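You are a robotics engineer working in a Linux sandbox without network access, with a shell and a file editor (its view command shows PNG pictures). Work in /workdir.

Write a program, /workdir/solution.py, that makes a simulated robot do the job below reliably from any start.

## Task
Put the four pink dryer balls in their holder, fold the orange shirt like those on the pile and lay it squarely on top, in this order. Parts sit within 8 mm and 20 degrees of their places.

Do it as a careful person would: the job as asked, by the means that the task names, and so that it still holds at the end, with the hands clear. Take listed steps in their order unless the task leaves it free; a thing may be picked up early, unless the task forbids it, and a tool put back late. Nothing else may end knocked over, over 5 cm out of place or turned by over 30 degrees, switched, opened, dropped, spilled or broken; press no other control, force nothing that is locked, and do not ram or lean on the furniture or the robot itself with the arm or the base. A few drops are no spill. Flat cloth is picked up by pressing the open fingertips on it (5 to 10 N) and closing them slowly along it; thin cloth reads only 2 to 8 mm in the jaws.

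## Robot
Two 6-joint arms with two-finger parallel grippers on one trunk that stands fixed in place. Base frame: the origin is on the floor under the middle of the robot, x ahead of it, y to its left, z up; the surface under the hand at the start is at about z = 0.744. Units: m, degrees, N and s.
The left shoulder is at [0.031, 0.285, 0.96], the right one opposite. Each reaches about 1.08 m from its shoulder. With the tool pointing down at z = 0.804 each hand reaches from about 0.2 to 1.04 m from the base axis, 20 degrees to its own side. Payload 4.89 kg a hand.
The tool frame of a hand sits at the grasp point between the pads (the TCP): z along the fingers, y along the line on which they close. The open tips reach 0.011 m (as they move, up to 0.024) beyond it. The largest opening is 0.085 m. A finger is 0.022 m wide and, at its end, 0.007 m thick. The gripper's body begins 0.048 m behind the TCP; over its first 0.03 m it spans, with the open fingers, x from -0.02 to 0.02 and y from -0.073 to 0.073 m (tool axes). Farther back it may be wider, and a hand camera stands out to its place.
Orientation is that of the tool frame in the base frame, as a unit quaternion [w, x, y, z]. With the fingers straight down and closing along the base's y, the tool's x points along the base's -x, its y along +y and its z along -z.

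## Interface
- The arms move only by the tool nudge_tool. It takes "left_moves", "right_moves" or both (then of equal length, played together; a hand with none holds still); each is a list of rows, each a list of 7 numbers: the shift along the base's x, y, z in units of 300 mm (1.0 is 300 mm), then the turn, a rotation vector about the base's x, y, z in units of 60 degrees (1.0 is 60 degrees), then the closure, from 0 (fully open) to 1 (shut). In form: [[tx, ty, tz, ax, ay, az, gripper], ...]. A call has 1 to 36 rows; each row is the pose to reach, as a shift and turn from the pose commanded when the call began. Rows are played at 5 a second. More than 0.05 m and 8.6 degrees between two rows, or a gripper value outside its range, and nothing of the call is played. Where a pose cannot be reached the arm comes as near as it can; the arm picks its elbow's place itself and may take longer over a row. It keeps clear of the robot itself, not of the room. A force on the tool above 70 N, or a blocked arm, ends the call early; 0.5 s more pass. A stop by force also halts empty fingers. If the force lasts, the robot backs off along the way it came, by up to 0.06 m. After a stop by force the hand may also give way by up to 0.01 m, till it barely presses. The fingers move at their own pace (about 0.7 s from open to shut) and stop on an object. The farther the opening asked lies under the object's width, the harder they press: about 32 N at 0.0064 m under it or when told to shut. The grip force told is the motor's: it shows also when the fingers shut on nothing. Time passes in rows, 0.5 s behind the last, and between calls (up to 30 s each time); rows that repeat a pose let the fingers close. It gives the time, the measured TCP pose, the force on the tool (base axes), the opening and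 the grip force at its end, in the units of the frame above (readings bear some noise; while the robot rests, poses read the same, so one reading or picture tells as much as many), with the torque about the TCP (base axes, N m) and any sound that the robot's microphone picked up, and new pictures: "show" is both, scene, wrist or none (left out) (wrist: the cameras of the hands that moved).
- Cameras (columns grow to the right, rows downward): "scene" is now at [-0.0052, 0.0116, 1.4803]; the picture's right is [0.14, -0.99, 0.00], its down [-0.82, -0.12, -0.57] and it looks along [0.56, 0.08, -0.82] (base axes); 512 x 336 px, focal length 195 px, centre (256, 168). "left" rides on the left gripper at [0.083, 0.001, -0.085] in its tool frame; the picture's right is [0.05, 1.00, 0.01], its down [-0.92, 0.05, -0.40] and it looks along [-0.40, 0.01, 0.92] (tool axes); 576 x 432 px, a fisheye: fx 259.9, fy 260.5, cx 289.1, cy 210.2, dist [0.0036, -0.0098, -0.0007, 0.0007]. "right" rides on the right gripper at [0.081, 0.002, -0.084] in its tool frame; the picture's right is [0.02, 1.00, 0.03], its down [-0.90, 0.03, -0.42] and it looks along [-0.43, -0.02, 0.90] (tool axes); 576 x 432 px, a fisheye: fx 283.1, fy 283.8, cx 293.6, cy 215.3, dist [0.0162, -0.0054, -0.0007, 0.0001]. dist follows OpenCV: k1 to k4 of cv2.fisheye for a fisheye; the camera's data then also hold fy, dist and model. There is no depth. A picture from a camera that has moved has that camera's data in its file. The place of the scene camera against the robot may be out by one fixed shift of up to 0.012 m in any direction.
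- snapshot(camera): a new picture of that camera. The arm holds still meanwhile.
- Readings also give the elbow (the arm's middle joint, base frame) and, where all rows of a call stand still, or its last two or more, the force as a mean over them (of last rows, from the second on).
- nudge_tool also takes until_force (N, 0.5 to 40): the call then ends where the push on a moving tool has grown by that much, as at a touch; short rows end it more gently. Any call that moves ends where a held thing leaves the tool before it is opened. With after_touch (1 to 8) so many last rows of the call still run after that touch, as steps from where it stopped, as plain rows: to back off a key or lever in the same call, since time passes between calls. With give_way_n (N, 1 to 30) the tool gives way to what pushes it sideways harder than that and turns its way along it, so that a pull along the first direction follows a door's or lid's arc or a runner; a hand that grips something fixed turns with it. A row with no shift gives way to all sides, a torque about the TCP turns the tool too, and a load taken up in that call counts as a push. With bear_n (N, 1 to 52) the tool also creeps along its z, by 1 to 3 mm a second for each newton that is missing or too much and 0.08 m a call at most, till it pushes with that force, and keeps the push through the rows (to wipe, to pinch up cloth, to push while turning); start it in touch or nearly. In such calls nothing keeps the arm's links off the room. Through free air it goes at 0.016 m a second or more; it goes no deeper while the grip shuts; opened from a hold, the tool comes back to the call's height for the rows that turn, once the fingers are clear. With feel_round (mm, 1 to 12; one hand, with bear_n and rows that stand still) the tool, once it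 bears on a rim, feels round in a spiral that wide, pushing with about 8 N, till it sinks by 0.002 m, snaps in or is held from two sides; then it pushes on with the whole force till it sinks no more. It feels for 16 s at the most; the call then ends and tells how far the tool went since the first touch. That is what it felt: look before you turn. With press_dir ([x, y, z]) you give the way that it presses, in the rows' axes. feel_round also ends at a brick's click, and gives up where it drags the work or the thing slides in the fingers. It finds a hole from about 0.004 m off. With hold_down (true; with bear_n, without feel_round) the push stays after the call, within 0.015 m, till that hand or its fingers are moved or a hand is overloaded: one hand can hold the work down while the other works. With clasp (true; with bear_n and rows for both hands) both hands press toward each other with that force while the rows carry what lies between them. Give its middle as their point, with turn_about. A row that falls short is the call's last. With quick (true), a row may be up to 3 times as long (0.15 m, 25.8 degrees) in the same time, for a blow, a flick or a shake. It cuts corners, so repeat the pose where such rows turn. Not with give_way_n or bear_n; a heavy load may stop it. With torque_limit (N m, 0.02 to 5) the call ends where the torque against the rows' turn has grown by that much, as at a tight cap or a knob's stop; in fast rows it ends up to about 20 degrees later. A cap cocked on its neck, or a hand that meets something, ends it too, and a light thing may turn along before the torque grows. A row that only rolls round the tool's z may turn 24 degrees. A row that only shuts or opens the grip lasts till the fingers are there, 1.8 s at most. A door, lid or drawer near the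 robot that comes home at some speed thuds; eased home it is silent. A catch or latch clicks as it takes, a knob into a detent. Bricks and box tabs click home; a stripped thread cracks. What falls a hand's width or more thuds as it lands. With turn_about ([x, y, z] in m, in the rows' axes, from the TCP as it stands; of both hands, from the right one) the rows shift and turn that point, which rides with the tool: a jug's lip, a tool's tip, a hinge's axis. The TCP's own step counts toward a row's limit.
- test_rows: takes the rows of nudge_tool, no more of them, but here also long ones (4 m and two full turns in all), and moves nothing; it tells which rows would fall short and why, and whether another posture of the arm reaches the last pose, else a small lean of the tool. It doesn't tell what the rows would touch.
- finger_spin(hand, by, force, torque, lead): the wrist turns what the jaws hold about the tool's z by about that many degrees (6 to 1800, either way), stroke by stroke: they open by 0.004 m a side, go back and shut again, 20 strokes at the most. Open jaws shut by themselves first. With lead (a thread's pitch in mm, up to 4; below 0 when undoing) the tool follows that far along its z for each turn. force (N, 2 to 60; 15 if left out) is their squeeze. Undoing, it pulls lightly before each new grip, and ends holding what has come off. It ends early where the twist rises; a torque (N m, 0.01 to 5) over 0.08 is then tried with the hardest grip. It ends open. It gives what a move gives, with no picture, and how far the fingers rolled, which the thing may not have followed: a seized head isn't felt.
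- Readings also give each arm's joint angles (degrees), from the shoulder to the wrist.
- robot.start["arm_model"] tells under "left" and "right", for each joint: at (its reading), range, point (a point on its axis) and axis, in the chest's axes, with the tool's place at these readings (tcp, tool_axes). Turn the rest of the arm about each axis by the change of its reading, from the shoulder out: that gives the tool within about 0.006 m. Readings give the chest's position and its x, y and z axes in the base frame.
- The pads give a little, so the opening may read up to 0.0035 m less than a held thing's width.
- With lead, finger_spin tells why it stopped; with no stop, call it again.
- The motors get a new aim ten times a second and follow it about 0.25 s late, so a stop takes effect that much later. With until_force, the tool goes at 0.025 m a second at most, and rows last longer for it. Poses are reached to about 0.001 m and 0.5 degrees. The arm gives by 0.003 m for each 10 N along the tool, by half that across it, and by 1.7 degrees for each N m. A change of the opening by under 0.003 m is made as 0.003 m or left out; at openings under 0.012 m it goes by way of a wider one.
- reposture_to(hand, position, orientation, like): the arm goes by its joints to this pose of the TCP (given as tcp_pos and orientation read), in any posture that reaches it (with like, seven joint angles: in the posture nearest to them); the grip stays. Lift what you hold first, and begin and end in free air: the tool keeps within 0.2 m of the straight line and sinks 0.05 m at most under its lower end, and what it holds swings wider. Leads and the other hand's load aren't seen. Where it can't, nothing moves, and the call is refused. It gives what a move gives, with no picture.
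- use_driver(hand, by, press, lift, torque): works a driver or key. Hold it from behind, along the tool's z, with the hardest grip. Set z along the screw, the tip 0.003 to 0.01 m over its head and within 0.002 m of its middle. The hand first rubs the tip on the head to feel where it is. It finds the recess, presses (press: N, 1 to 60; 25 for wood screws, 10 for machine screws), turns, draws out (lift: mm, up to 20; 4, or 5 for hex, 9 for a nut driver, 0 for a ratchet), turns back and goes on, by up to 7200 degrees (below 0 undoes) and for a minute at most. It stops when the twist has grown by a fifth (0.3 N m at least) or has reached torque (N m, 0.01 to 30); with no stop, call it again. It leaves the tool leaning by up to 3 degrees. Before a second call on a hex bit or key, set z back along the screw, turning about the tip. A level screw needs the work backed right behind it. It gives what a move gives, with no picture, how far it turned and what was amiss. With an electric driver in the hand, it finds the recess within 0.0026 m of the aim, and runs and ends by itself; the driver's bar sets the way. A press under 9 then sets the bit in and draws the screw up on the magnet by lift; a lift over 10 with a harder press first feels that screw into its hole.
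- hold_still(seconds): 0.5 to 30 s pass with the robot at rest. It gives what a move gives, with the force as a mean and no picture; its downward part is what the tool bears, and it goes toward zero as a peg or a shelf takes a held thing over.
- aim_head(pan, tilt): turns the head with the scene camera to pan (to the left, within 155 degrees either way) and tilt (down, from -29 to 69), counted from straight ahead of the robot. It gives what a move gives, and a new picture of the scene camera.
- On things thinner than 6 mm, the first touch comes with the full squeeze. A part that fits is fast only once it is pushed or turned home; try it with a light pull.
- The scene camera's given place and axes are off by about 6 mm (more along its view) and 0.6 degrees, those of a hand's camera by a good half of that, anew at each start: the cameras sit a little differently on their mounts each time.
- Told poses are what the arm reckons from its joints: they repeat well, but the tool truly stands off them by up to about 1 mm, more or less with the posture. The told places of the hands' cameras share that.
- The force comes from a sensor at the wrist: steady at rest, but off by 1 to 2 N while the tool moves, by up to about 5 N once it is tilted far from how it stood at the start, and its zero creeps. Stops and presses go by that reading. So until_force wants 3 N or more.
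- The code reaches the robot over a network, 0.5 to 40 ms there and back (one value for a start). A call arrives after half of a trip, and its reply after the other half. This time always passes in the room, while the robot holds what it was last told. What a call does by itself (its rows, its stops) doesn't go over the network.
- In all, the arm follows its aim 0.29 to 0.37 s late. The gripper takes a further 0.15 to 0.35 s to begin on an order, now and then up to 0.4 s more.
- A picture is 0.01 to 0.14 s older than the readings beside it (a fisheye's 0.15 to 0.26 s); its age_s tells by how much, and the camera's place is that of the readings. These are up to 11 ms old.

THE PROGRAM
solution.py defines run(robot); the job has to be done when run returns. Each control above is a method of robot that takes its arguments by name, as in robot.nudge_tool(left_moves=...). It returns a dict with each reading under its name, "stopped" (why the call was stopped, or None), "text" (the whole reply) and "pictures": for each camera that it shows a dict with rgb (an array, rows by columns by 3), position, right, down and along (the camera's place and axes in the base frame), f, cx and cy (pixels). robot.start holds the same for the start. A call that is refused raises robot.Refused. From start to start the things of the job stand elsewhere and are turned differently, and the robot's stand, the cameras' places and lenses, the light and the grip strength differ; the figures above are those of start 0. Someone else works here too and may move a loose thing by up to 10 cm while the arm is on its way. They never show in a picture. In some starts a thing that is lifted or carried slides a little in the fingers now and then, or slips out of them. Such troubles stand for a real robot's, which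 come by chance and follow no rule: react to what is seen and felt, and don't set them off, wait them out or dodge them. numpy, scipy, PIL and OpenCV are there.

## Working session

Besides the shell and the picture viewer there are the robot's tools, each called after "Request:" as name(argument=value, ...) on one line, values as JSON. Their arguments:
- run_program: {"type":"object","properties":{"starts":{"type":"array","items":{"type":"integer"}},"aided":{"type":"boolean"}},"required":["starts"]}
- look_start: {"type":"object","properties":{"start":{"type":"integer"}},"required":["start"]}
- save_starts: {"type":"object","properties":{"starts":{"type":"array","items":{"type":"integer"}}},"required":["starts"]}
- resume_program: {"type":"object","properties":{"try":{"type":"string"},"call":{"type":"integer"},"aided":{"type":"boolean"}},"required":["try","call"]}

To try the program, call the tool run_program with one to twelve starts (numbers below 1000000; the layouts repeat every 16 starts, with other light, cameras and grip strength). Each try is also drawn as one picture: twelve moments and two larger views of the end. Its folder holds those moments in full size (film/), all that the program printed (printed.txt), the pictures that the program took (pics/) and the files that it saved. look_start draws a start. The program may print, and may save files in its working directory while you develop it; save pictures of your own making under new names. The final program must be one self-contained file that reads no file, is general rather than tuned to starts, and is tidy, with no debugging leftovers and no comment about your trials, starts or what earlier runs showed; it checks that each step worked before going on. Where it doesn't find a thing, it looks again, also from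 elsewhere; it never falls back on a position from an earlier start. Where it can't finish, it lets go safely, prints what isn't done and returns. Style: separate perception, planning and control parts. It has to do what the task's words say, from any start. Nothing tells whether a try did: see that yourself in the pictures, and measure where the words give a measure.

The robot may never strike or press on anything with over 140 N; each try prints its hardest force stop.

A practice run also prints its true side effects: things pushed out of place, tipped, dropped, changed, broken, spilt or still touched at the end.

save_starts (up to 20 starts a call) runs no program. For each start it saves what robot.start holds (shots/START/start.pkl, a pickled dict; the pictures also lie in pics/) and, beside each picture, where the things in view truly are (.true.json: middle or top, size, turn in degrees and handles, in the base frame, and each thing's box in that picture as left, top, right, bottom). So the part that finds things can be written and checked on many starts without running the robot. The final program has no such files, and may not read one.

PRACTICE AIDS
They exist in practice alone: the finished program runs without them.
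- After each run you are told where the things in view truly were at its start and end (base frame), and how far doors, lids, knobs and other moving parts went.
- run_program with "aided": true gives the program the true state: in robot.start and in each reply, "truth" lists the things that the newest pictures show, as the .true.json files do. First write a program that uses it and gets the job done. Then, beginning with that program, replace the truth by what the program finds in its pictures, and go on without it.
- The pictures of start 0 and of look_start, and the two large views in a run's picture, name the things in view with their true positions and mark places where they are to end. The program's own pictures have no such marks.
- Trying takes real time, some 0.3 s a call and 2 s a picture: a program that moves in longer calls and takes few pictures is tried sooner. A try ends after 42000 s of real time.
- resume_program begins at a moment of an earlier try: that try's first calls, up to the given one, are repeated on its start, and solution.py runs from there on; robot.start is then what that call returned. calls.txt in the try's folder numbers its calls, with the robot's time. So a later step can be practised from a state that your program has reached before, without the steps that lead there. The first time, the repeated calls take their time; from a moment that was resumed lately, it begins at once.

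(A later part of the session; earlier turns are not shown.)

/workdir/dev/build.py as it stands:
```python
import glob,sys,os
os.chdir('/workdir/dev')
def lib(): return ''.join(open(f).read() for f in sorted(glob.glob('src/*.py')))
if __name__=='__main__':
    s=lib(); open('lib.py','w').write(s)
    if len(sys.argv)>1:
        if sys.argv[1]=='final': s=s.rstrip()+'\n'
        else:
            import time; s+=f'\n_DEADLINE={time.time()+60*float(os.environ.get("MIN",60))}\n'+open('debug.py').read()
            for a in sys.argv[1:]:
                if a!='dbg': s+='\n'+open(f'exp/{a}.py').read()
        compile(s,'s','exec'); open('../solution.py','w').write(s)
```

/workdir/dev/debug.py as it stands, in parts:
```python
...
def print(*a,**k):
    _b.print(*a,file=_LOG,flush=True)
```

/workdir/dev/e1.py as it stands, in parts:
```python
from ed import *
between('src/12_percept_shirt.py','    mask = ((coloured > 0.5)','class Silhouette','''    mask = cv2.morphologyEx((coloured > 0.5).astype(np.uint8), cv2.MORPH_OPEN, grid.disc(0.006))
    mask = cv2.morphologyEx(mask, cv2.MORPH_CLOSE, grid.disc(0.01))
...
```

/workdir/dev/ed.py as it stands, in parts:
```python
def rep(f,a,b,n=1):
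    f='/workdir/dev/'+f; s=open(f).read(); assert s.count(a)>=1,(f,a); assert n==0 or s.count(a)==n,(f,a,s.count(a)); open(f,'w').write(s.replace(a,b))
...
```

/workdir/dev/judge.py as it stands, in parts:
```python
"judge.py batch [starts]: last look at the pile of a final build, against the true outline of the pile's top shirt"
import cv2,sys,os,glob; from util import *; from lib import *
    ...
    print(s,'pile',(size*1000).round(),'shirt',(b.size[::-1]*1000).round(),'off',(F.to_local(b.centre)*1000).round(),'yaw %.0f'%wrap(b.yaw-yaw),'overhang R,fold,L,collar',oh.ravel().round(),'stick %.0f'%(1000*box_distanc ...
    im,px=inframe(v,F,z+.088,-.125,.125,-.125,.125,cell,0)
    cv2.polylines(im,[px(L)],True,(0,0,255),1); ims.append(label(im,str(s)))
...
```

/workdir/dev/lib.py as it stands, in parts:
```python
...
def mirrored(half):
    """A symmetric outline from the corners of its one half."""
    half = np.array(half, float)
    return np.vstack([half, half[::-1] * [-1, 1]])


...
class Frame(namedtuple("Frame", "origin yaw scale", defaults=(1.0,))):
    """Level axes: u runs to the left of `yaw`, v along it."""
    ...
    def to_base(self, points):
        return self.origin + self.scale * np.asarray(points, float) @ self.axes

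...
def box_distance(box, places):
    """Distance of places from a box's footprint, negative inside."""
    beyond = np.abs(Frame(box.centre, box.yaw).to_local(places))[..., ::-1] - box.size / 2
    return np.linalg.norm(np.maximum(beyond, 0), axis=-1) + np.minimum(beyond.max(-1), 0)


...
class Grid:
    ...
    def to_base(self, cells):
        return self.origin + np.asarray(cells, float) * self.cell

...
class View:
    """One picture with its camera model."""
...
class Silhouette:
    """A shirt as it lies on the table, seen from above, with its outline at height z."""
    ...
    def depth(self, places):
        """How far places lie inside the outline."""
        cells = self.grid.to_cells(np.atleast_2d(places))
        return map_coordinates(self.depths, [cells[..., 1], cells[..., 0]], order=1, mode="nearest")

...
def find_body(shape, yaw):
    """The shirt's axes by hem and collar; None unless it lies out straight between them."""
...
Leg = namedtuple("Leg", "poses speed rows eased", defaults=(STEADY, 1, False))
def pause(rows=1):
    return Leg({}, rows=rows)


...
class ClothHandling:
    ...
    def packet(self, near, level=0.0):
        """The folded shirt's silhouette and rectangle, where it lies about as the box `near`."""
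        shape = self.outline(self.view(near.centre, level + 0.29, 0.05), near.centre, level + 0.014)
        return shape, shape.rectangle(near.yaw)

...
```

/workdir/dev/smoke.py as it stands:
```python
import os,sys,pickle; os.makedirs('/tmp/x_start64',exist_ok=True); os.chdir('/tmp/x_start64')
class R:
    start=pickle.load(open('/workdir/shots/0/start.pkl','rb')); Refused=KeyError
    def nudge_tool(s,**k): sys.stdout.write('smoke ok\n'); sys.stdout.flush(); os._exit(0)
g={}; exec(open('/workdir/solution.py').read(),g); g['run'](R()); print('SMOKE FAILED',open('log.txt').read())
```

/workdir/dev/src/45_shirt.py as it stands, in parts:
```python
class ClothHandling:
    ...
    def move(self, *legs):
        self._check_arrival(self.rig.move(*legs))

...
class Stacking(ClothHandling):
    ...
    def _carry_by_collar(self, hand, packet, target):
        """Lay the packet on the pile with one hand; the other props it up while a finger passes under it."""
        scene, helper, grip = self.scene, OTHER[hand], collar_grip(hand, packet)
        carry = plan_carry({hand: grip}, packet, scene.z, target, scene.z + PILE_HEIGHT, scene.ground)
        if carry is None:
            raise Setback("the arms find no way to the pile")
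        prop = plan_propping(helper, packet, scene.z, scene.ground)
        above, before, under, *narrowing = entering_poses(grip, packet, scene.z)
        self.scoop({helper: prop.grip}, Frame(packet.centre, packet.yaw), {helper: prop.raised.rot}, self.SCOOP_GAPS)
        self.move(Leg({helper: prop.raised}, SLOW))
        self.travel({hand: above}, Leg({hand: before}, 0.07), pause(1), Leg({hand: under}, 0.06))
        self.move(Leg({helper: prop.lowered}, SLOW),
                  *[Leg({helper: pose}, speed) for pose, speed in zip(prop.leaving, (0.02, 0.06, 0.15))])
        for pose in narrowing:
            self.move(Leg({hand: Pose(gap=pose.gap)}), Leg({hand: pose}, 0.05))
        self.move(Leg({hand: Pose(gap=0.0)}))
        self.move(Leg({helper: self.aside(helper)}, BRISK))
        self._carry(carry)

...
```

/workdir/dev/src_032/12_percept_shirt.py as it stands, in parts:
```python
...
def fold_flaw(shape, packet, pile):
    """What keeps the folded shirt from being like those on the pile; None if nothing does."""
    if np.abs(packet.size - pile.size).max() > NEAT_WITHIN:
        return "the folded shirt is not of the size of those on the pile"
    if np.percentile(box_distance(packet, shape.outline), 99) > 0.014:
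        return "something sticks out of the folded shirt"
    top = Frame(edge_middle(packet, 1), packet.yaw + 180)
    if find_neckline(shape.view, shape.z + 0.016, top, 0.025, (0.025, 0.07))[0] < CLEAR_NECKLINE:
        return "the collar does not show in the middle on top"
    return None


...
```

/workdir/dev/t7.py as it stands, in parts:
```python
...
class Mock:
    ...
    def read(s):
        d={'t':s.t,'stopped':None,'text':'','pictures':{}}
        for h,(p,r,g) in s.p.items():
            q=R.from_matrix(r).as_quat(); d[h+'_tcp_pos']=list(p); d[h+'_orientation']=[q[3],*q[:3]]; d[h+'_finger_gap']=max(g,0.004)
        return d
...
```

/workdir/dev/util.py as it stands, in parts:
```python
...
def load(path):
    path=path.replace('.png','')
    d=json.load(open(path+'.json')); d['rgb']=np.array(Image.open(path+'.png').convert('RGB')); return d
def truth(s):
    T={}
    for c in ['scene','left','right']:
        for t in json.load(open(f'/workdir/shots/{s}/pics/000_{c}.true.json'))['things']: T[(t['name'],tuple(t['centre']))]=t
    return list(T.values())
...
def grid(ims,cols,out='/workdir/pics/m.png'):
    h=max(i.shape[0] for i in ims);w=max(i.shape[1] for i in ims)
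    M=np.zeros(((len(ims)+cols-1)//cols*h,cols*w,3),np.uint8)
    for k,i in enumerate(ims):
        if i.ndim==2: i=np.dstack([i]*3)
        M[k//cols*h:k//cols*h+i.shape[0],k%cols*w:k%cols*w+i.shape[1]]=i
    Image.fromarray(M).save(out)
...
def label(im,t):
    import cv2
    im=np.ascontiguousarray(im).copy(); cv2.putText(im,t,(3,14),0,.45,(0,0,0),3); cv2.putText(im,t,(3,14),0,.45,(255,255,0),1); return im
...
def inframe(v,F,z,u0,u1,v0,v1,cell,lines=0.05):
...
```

```bash
cd /workdir/dev && python3 - <<'EOF'
from ed import *
rep('src/45_shirt.py','''Leg({hand: before}, 0.07), pause(1), Leg({hand: under}, 0.06))
''','''Leg({hand: before}, 0.07))
        self.move(Leg({hand: under}, 0.06))
''')
s=open('judge.py').read()
s=s.replace("    im,px=inframe","    cs=Frame(b.centre,b.yaw).to_base(mirrored([(.5,.5),(.5,-.5)])*b.size[::-1]); print('     corners short',(-1000*sh.depth(cs)).round(),'of pile corners',(-1000*sh.depth(Frame(pile.centre,pile.yaw).to_base(mirrored([(.5,.5),(.5,-.5)])*pile.size[::-1]))).round(),'dent %.0f'%(-1000*box_distance(b,sh.outline).min()))\n    im,px=inframe")
open('judge.py','w').write(s)
EOF
python3 build.py final; python3 judge.py 032
```

```text
100 pile [171. 174.] shirt [165. 166.] off [0. 1.] yaw 1 overhang R,fold,L,collar [-2. -4.  1. -0.] stick 4 neck 0.69 u=-6
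     corners short [ 4. 13.  6.  2.] of pile corners [ 1. 11. 12.  8.] dent 10
101 pile [171. 174.] shirt [165. 169.] off [-12.   1.] yaw 2 overhang R,fold,L,collar [ 13.  -3. -12.   2.] stick 6 neck 0.88 u=9
     corners short [15.  9.  8.  6.] of pile corners [17. 12.  6.  4.] dent 13
102 pile [172. 174.] shirt [169. 168.] off [-3.  8.] yaw -0 overhang R,fold,L,collar [ 8. -7. -1.  8.] stick 7 neck 0.81 u=15
     corners short [ 5. 11. 14.  7.] of pile corners [ 0. 17. 20.  7.] dent 13
103 pile [171. 174.] shirt [171. 172.] off [ 1. -5.] yaw 1 overhang R,fold,L,collar [-1.  6.  5. -4.] stick 3 neck 0.88 u=-18
     corners short [ 5.  6. 14. -1.] of pile corners [-1. -1. 14. -1.] dent 11
104 pile [171. 175.] shirt [170. 165.] off [-7. -9.] yaw -0 overhang R,fold,L,collar [10.  4. -3. -9.] stick 6 neck 0.90 u=-9
     corners short [ 5.  6.  9. 15.] of pile corners [16.  2.  8. 23.] dent 11
108 pile [171. 174.] shirt [167. 170.] off [ 3. -6.] yaw -3 overhang R,fold,L,collar [-1.  7.  4. -4.] stick 8 neck 0.97 u=-1
     corners short [11.  6.  9. 11.] of pile corners [15.  5. 17. 19.] dent 9
109 pile [171. 175.] shirt [188. 176.] off [-16.  -7.] yaw 1 overhang R,fold,L,collar [27.  8. -6. -0.] stick 9 neck 0.84 u=-6
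     corners short [ 6.  4. 14. 12.] of pile corners [11. -2. -1. 13.] dent 10
110 pile [171. 174.] shirt [163. 167.] off [ 1. -4.] yaw -1 overhang R,fold,L,collar [-2.  3. -1. -5.] stick 4 neck 0.63 u=15
     corners short [ 5.  9. 10. 10.] of pile corners [ 6.  4. 18. 19.] dent 8
111 pile [171. 175.] shirt [170. 164.] off [-10.  -3.] yaw 5 overhang R,fold,L,collar [11.  1. -6.  2.] stick 9 neck 0.97 u=-9
     corners short [9. 7. 7. 9.] of pile corners [16. 11.  7. 10.] dent 13
112 pile [171. 174.] shirt [182. 174.] off [-10. -16.] yaw 5 overhang R,fold,L,collar [ 16.  18.   8. -10.] stick 12 neck 0.88 u=-16
     corners short [ 3. 13.  7.  1.] of pile corners [15.  9. -7.  7.] dent 9
113 pile [171. 175.] shirt [151. 171.] off [ -1. -13.] yaw 1 overhang R,fold,L,collar [ -8.  17.  -8. -10.] stick 7 neck 0.96 u=-1
     corners short [26.  8. 22. 10.] of pile corners [38.  3. 19. 26.] dent 20
115 pile [171. 175.] shirt [156. 172.] off [-8. -1.] yaw 8 overhang R,fold,L,collar [ 6.  6. -8.  1.] stick 6 neck 0.86 u=-17
     corners short [ 7.  7.  8. 12.] of pile corners [10. 20.  9. 19.] dent 11
```

View /workdir/pics/m.png

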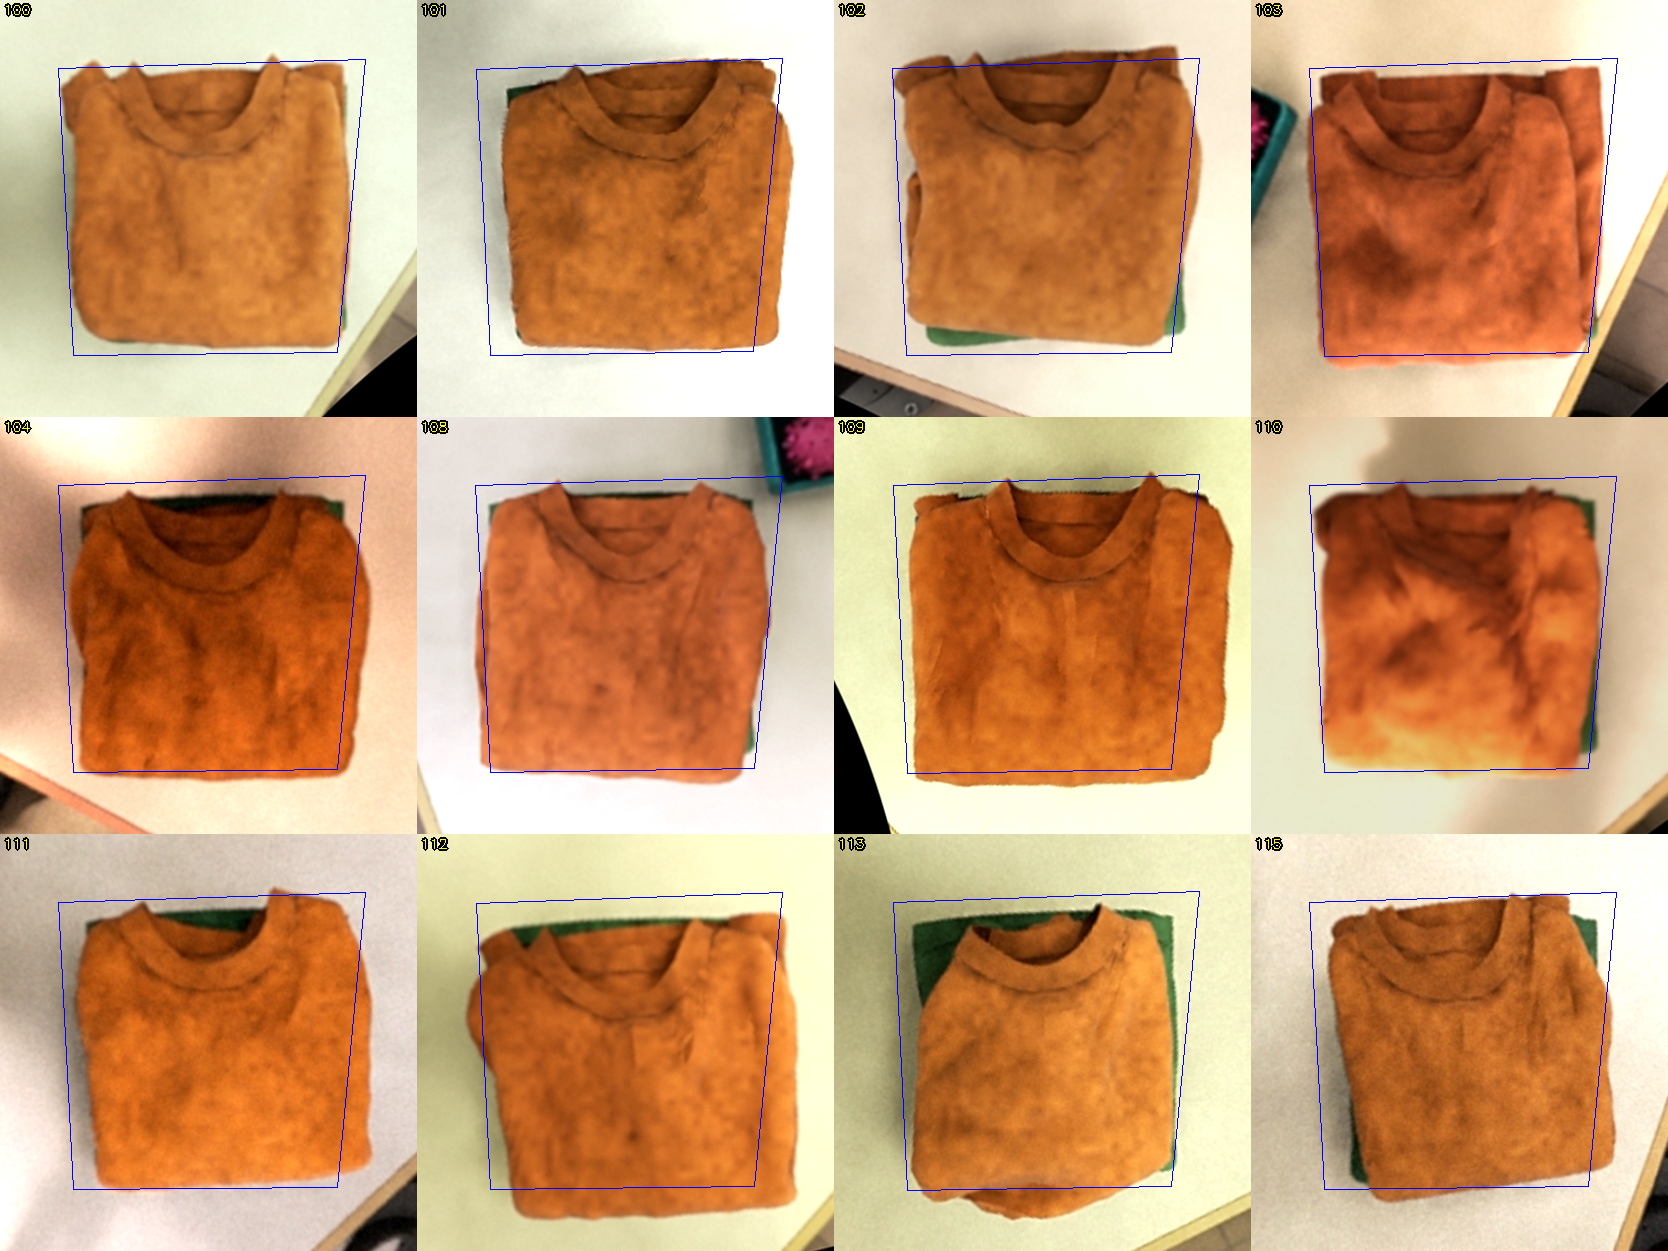

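```bash
cd /workdir/dev && python3 - <<'EOF'
from ed import *
rep('src/12_percept_shirt.py','''        return "something sticks out of the folded shirt"
''','''        return "something sticks out of the folded shirt"
    corners = Frame(packet.centre, packet.yaw).to_base(mirrored([(0.5, 0.5), (0.5, -0.5)]) * packet.size[::-1])
    if shape.depth(corners).min() < -0.021:
        return "the folded shirt is not square"
''')
EOF
python3 build.py final; cat sq2.py; ls /workdir/runs/032_start110/pics | grep png | tr '\n' ' '
```

```text
"sq2.py 032s110 from to [more runs from to]: the pictures of a final build's run"
import cv2,sys,os,glob; from util import *
ims=[]; a=sys.argv[1:]
for k in range(0,len(a),3):
    b,s=a[k].split('s'); fs=sorted(glob.glob(f'/workdir/runs/{b}_start{s}/pics/*.png'))
    for f in fs:
        n=int(os.path.basename(f)[:3])
        if int(a[k+1])<=n<=int(a[k+2]): ims.append(label(cv2.resize(load(f)['rgb'],(384,288),interpolation=cv2.INTER_AREA),s+' '+os.path.basename(f)[:-4]))
grid(ims,4)
000_left.png 000_right.png 000_scene.png 002_scene.png 003_left.png 004_right.png 010_right.png 013_right.png 019_right.png 021_right.png 027_right.png 029_right.png 032_right.png 038_right.png 040_right.png 046_right.png 048_right.png 051_right.png 057_right.png 059_right.png 065_right.png 067_right.png 070_right.png 076_right.png 078_right.png 084_right.png 086_right.png 088_right.png 091_left.png 093_left.png 096_scene.png 098_scene.png 103_left.png 107_scene.png 110_right.png 120_left.png 128_left.png 136_left.png 142_left.png 146_left.png 148_left.png 158_left.png 167_left.png 177_left.png 179_right.png 193_right.png 199_right.png 201_right.png 
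```

```bash
cd /workdir/dev && cat > t35.py <<'EOF'
"flat shirts with spread sleeves of final-build runs"
import cv2,sys,os,glob; from util import *; from lib import *
ims=[]; out=[]
for r in sorted(glob.glob(f'/workdir/runs/{sys.argv[1]}_*')):
    s=int(r.split('start')[1]); T=truth(s%16); z=[t for t in T if 'holder' in t['name']][0]['foot_top_z'][0]
    class Tb:
        def margin(self,pl): return np.ones(np.asarray(pl).shape[:-1])
    tb=Tb(); tb.z=z; last=None
    for f in sorted(glob.glob(r+'/pics/*.png'))[::-1]:
        if 'scene' in f: continue
        d=json.load(open(f[:-4]+'.json'))
        if not .44<d['position'][2]-z<.48: continue
        v=View(load(f)); sh=Silhouette(v,tb,v.pos[:2]+[.1,0],z+.004); F=find_body(sh,0) or find_body(sh,30) or find_body(sh,-30)
        if F is None: print(s,'no body'); continue
        im,_=inframe(v,F,z+.004,-.44,.44,-.22,.2,.00145,0); ims.append(label(im,f'{s} {os.path.basename(f)}')); break
grid(ims,3)
EOF
python3 t35.py 032
```

```text
(no output)
```

View /workdir/pics/m.png

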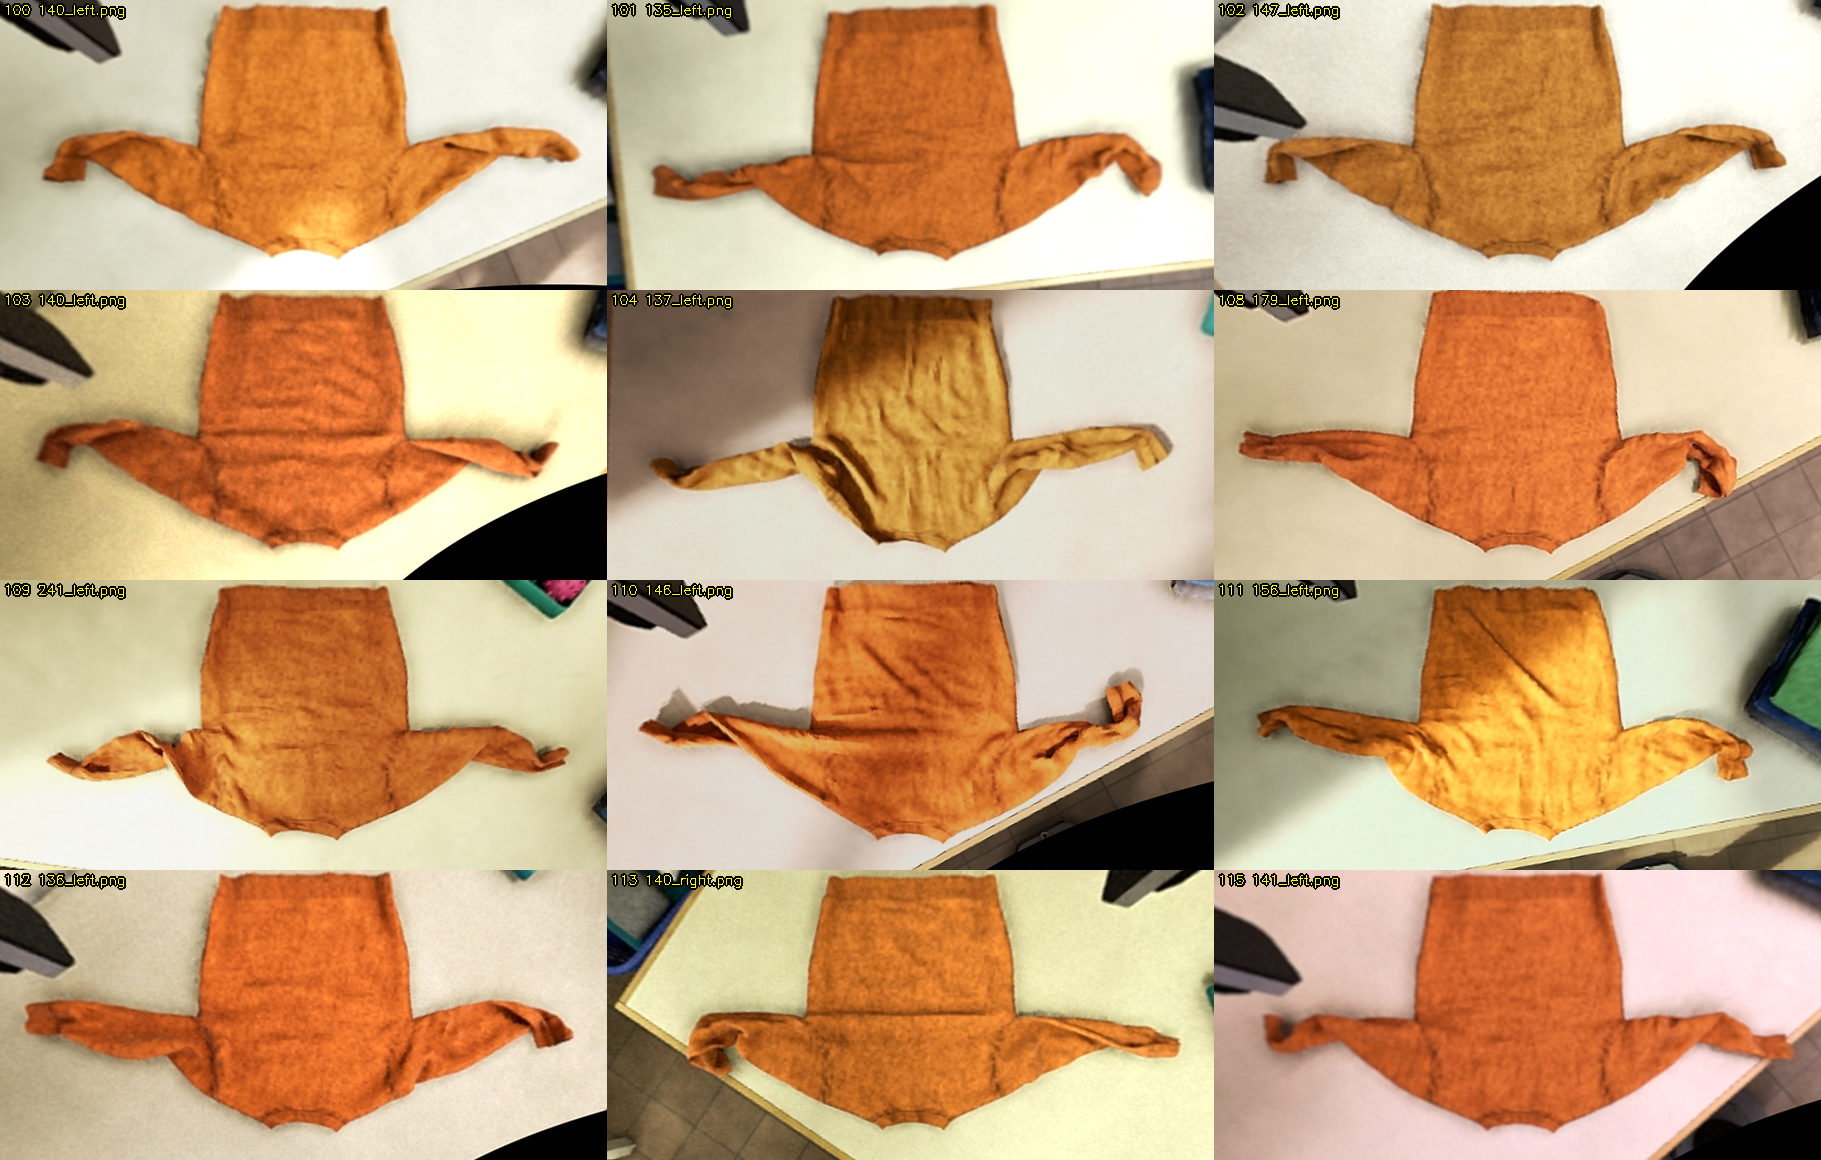

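```bash
cd /workdir/dev && python3 build.py final && python3 lint.py && python3 smoke.py && (time timeout 560 python3 t7.py 1 4 8 12) 2>&1 | cut -c1-220
```

```text
unused const TCP
unused const MORPH_ELLIPSE
unused const COLOR_RGB2HSV
unused const RETR_EXTERNAL
unused const CHAIN_APPROX_NONE
unused const MORPH_BLACKHAT
undefined {'reason', 'setback'}
smoke ok
1
     _carry_by_collar<run {'X': (0.033, 5, 6)}
     _carry_by_collar<run {'X': (0.026, 0, 11)}
4
8
12
     _carry<_carry_by_sides {'X': (0.013, 6, 7)}

real	0m34.029s
user	0m33.478s
sys	0m0.831s
```

```bash
cd /workdir/dev && diff solution_032.py ../solution.py; cat src/40_job.py | head -150
```

```text
603a604,606
>     corners = Frame(packet.centre, packet.yaw).to_base(mirrored([(0.5, 0.5), (0.5, -0.5)]) * packet.size[::-1])
>     if shape.depth(corners).min() < -0.021:
>         return "the folded shirt is not square"
1055c1058
< SHOULDER_DEPTH, SIDE_DEPTH, COLLAR_DEPTH = 0.02, 0.03, 0.048
---
> SHOULDER_DEPTH, SIDE_DEPTH, COLLAR_DEPTH = 0.02, 0.03, 0.054
1101,1102c1104,1105
< # How the held edge of a packet goes from hanging to lying: the shares of the packet's length
< # by which it is back and up, and the best tilt and droop of the fingers there.
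---
> # How the held edge of a packet goes from hanging over sloping to lying: the shares of the packet's
> # length by which it is back and up, and the best tilt and droop of the fingers there.
1104c1107,1109
< HANGING, SLOPING, LYING = Stage(1.0, 1.0, (40, 30)), Stage(0.25, 0.47, (50, 20)), Stage(0.0, 0.05, (50, 0))
---
> IN_ONE_HAND = Stage(0.8, 1.0, (60, -10)), Stage(0.15, 0.47, (60, 0))
> IN_BOTH_HANDS = Stage(1.0, 1.0, (40, 30)), Stage(0.25, 0.47, (50, 20))
> LYING = Stage(0.0, 0.05, (50, 0))
1172a1178
>     hanging, sloping = IN_BOTH_HANDS if len(grips) > 1 else IN_ONE_HAND
1174,1175c1180,1181
<     steps = [(0.0, z, SLOPING), *((share, high, HANGING) for share in stations),
<              *((1.0, target_z, stage) for stage in (HANGING, SLOPING, LYING))]
---
>     steps = [(0.0, z, sloping), *((share, high, hanging) for share in stations),
>              *((1.0, target_z, stage) for stage in (hanging, sloping, LYING))]
1184c1190
<     crossing = [poses(share, high, HANGING, interp1d(stations, keys[1:-3], axis=0)(share)) for share in shares[1:]]
---
>     crossing = [poses(share, high, hanging, interp1d(stations, keys[1:-3], axis=0)(share)) for share in shares[1:]]
1214,1219c1220,1246
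< def collar_grip(hand, packet, target, depth=COLLAR_DEPTH):
<     """A grip on the middle of the collar's edge, with the wrist far from its limits."""
<     def roll(side):
<         return max(abs(posture(hand, at(box.centre, NOMINAL_TABLE_Z), edge_axes(box.yaw + 180, 50, side)).roll)
<                    for box in (packet, target))
<     return Grip(np.array([0.0, packet.size[0] / 2 - depth]), depth, 180.0, min((1, -1), key=roll))
---
> def collar_grip(hand, packet):
>     """A grip on the middle of the collar's edge, with the camera away from the other hand."""
>     return Grip(np.array([0.0, packet.size[0] / 2 - COLLAR_DEPTH]), COLLAR_DEPTH, 180.0, -SIDE[hand])
> 
> 
> def entering_poses(grip, packet, z):
>     """The poses in which a hand comes down before the packet, reaches under it and narrows its jaws."""
>     frame, before = Frame(packet.centre, packet.yaw), grip.depth + 0.01
>     steps = ((before, 0.04, FULL_GAP, 52), (before, 0.001, FULL_GAP, 52), (0.0, 0.001, FULL_GAP, 52),
>              (0.0, 0.001, 0.06, 50), (0.0, 0.001, 0.03, 48))
>     return [lower_tip_pose(grip.tip(frame, z + height, short), grip.axes(frame, tilt, 0), gap)
>             for short, height, gap, tilt in steps]
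> 
> 
> Propping = namedtuple("Propping", "grip raised lowered leaving")
> 
> 
> def plan_propping(hand, packet, z, ground):
>     """A grip on a hand's own side of the packet, and the poses that hold that side up and set it down again."""
>     frame = Frame(packet.centre, packet.yaw)
>     place = SIDE[hand] * (packet.size[1] / 2 - SIDE_DEPTH), packet.size[0] / 2 - 0.045
>     grip = min(side_grips(hand, place, range(-20, 61, 20)),
>                key=lambda option: gripping_cost(hand, option, frame, z, ground))
>     rot = grip_pose(hand, grip, frame, z, 0.024, ground, 48).rot
>     raised, lowered = (lower_tip_pose(grip.tip(frame, z + height, short), rot, 0.008)._replace(gap=0.0)
>                        for height, short in ((0.05, -0.006), (0.008, 0.0)))
>     return Propping(grip, raised, lowered, leaving_poses(grip, packet, z, rot))
1223c1250
<     """Free places on the table from which `hand` alone can take the packet by its collar, the best first."""
---
>     """Free places on the table from which `hand` can take the packet by its collar, the best first."""
1228,1230c1255
<         grip = collar_grip(hand, box, target, -0.03)
<         lift = grip_pose(hand, grip, Frame(place, box.yaw), table.z, FULL_GAP, ground, 48)
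<         if strain(hand, lift, ground) == 0 and abs(lift.rot[2, 1]) > 0.73:
---
>         if all(strain(hand, pose, ground) == 0 for pose in entering_poses(collar_grip(hand, box), box, table.z)):
2070c2095,2096
<     SIDE_YIELD, COLLAR_YIELD = 0.006, 0.023
---
>     SIDE_YIELD, COLLAR_YIELD = 0.01, 0.002
>     SCOOP_GAPS = (0.08, 0.06, 0.042, 0.024)
2074,2075c2100
<         scene = self.scene
<         pile, level = self.look_at_pile(), scene.z + PILE_HEIGHT
---
>         pile = self.look_at_pile()
2079,2080c2104
<         carry = plan_side_carry(places, packet, scene.z, advanced(pile, self.SIDE_YIELD), level, scene.ground)
<         if carry is None:
---
>         if not self._carry_by_sides(places, packet, advanced(pile, self.SIDE_YIELD), PILE_HEIGHT):
2082,2087c2106
<             packet = self._hand_over(places, packet, hand)
<             carry = plan_carry({hand: collar_grip(hand, packet, pile)}, packet, scene.z,
<                                advanced(pile, self.COLLAR_YIELD), level, scene.ground)
<         if carry is None:
<             raise Setback("the arms find no way to the pile")
<         self._carry(carry, packet)
---
>             self._carry_by_collar(hand, self._hand_over(places, packet, hand), advanced(pile, self.COLLAR_YIELD))
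2090a2110,2118
>     def _carry_by_sides(self, places, packet, target, level):
>         """Lay the packet on a target with both hands. Returns whether both reach that far."""
>         z = self.scene.z
>         carry = plan_side_carry(places, packet, z, target, z + level, self.scene.ground)
>         if carry is not None:
>             self.scoop(carry.grips, Frame(packet.centre, packet.yaw), carry.rots, self.SCOOP_GAPS)
>             self._carry(carry)
>         return carry is not None
> 
2095,2097c2123
<             carry = plan_side_carry(places, packet, scene.z, box, scene.z, scene.ground)
<             if carry is not None:
<                 self._carry(carry, packet)
---
>             if self._carry_by_sides(places, packet, box, 0.0):
2101,2102c2127,2147
<     def _carry(self, carry, packet):
<         self.scoop(carry.grips, Frame(packet.centre, packet.yaw), carry.rots, (0.08, 0.06, 0.042, 0.024))
---
>     def _carry_by_collar(self, hand, packet, target):
>         """Lay the packet on the pile with one hand; the other props it up while a finger passes under it."""
>         scene, helper, grip = self.scene, OTHER[hand], collar_grip(hand, packet)
>         carry = plan_carry({hand: grip}, packet, scene.z, target, scene.z + PILE_HEIGHT, scene.ground)
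>         if carry is None:
>             raise Setback("the arms find no way to the pile")
>         prop = plan_propping(helper, packet, scene.z, scene.ground)
>         above, before, under, *narrowing = entering_poses(grip, packet, scene.z)
>         self.scoop({helper: prop.grip}, Frame(packet.centre, packet.yaw), {helper: prop.raised.rot}, self.SCOOP_GAPS)
>         self.move(Leg({helper: prop.raised}, SLOW))
>         self.travel({hand: above}, Leg({hand: before}, 0.07))
>         self.move(Leg({hand: under}, 0.06))
>         self.move(Leg({helper: prop.lowered}, SLOW),
>                   *[Leg({helper: pose}, speed) for pose, speed in zip(prop.leaving, (0.02, 0.06, 0.15))])
>         for pose in narrowing:
>             self.move(Leg({hand: Pose(gap=pose.gap)}), Leg({hand: pose}, 0.05))
>         self.move(Leg({hand: Pose(gap=0.0)}))
>         self.move(Leg({helper: self.aside(helper)}, BRISK))
>         self._carry(carry)
> 
>     def _carry(self, carry):
# ======================================================================================
# The job
# ======================================================================================

PATIENCE = 1200  # seconds after which no new attempt at the shirt is begun


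class Scene:
    """What is known of the table and the things on it, and the looks that keep it fresh."""

    LOOKOUTS = ((0.55, 0.33), (0.68, 0.22), (0.4, 0.55), (0.38, 0.25))
    WORKSPACE = Grid((0.65, 0.0), 1.0, 0.004)

    def __init__(self, rig):
        self.rig = rig
        self.z = NOMINAL_TABLE_Z
        self.table = self.holder = self.pile = self.heap = None
        self.balls = []
        self.bearing = 0.0

    @property
    def clear_z(self):
        return self.z + 0.15

    def overview(self, lookout):
        x, y = self.LOOKOUTS[lookout % len(self.LOOKOUTS)]
        swing = turn(UP, np.clip(self.bearing, -25, 25))
        poses = {hand: Pose(swing @ [x, y * SIDE[hand], self.z + 0.38], swing @ tool_axes(0), FULL_GAP)
                 for hand in HANDS}
        self.rig.travel(poses, self.clear_z, pause(2))
        return [self.rig.look(camera) for camera in ("scene",) + HANDS]

    def survey(self):
        """Find everything, measuring the table's height by touch."""
        views = []
        for lookout in range(len(self.LOOKOUTS)):
            views += self.overview(lookout)
            if self._identify(views):
                break
            views.append(self.rig.face(at(0.7 * heading(self.bearing), self.z)))
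        else:
            raise Stuck("the table, the holder, the pile or the shirt was not found")
        self._feel_height()
        self._identify(views)

    def _identify(self, views):
        def nearest_sighting(finder, place_of):
            seen = [(view, finder(view, self.WORKSPACE, self.z)) for view in views]
            seen = [(distance(view.pos[:2], place_of(found)) / (view.pos[2] - self.z), found)
                    for view, found in seen if found is not None]
            return min(seen, key=lambda sighting: sighting[0])[1] if seen else None

        holder = nearest_sighting(find_holder, lambda box: box.centre)
        pile = nearest_sighting(find_pile, lambda box: box.centre)
        heap = nearest_sighting(find_heap, lambda place: place)
        places = [box.centre for box in (holder, pile) if box] + ([] if heap is None else [heap])
        if places:
            self.bearing = yaw_of(np.mean(places, axis=0))
        if len(places) < 3:
            return False
        table = find_table(views, self.z, np.array(places))
        if table is None:
            return False
        self.holder, self.pile, self.heap, self.table = holder, pile, heap, table
        self.list_balls(views)
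        return True

    def list_balls(self, views):
        """Merge the balls of several views, trusting the steepest sighting of each."""
        seen = [(distance(view.pos[:2], ball) / (view.pos[2] - self.z), ball)
                for view in views for ball in find_balls(view, self.WORKSPACE, self.z)]
        self.balls = []
        for slant, ball in sorted(seen, key=lambda sighting: sighting[0]):
            if (slant < 1.6 and self.table.margin(ball) > -0.02
                    and all(distance(ball, known) > 0.042 for known in self.balls)):
                self.balls.append(ball)

    def room(self, places, but=None):
        """Free distance round places, up to the holder, the pile and the balls."""
        free = np.minimum(box_distance(self.holder, places), box_distance(self.pile, places) - 0.01)
        for ball in self.balls:
            if but is None or distance(ball, but) > 0.03:
                free = np.minimum(free, np.linalg.norm(places[..., :2] - ball, axis=-1) - BALL_RADIUS)
        return free

    def ground(self, places, radii):
        """The height of the highest known thing within a radius of each place; a wall backs the table."""
        return self.z + np.max([PILE_HEIGHT * (box_distance(self.pile, places) < radii + 0.01),
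                                2.4 * BALL_RADIUS * (box_distance(self.holder, places) < radii),
                                1.0 * (self.table.depth_of(places) + radii > self.table.DEPTH - 0.02)], axis=0)

    def free_spot(self, hands, near):
        """An empty place on the table that the hands reach with their fingers down."""
        places = Grid(near, 0.6, 0.03).places().reshape(-1, 2)
        free = np.minimum(self.room(places), self.table.margin(places))
        free = np.minimum(free, np.linalg.norm(places - self.heap, axis=1) - 0.13)
        merit = np.minimum(free, 0.12) - 0.1 * np.linalg.norm(places - near, axis=1)
        for place in places[np.argsort(-merit)]:
            if all(reaches(hand, at(place, self.z + rise), tool_axes(outward_yaw(hand, place)), 0.03)
                   for hand in hands for rise in (0.0, 0.16)):
                return place
        raise Stuck("no free place on the table is within reach")

    def _feel_height(self):
        spot = self.free_spot(["right"], (self.heap + self.pile.centre) / 2)
        above = Pose(at(spot, self.z + 0.045), tool_axes(outward_yaw("right", spot)), 0.0)
        self.rig.travel({"right": above}, self.clear_z, pause())
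        height = self.rig.touch_down("right", 0.055)
        if height is None:
            raise Stuck("the table's top was not felt")
        self.z = self.table.z = height
        self.rig.move(Leg({"right": Pose(at(spot, self.clear_z))}))


class BallStowing:
    """Takes the loose balls to the holder's cells, one by one."""

    GRASP_HEIGHT = 0.036
    SEATED = 0.014

    def __init__(self, rig, scene):
        self.rig, self.scene = rig, scene

    def run(self):
        scene = self.scene
        for attempt in range(16):
            loose = [ball for ball in scene.balls if not self._seated(ball)]
            if loose and self._stow(min(loose, key=lambda ball: distance(ball, scene.holder.centre))):
                continue
            if not loose and not self._empty_cells(self._holder_hand()):
                return
            views = scene.overview(attempt)
            grid = Grid(scene.holder.centre, 0.3, 0.003)
            sightings = (find_holder(view, grid, scene.z) for view in reversed(views))
            scene.holder = next((box for box in sightings if box), scene.holder)
            scene.list_balls(views)
            self._empty_cells(self._holder_hand())
        raise Stuck("not all four balls are in the holder")

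    def _seated(self, ball):
        return min(distance(ball, cell) for cell in holder_cells(self.scene.holder)) < self.SEATED

    def _holder_hand(self):
        return min(HANDS, key=lambda hand: distance(ARM_BASE[hand][:2], self.scene.holder.centre))

    def _go(self, hand, pose):
        """Bring a hand to rest at a pose while the other one waits on its own side."""
        idle = OTHER[hand]
        aside = Pose(np.array([0.45, 0.5 * SIDE[idle], self.scene.z + 0.36]), tool_axes(0))
        self.rig.travel({hand: pose, idle: aside}, self.scene.clear_z, pause(2))
```

```bash
cd /workdir/dev && cp -r src src_038 && cp ../solution.py solution_038.py && grep -c "_Spy\|_DEADLINE" ../solution.py; wc -l ../solution.py
```

```text
0
2215 ../solution.py
```

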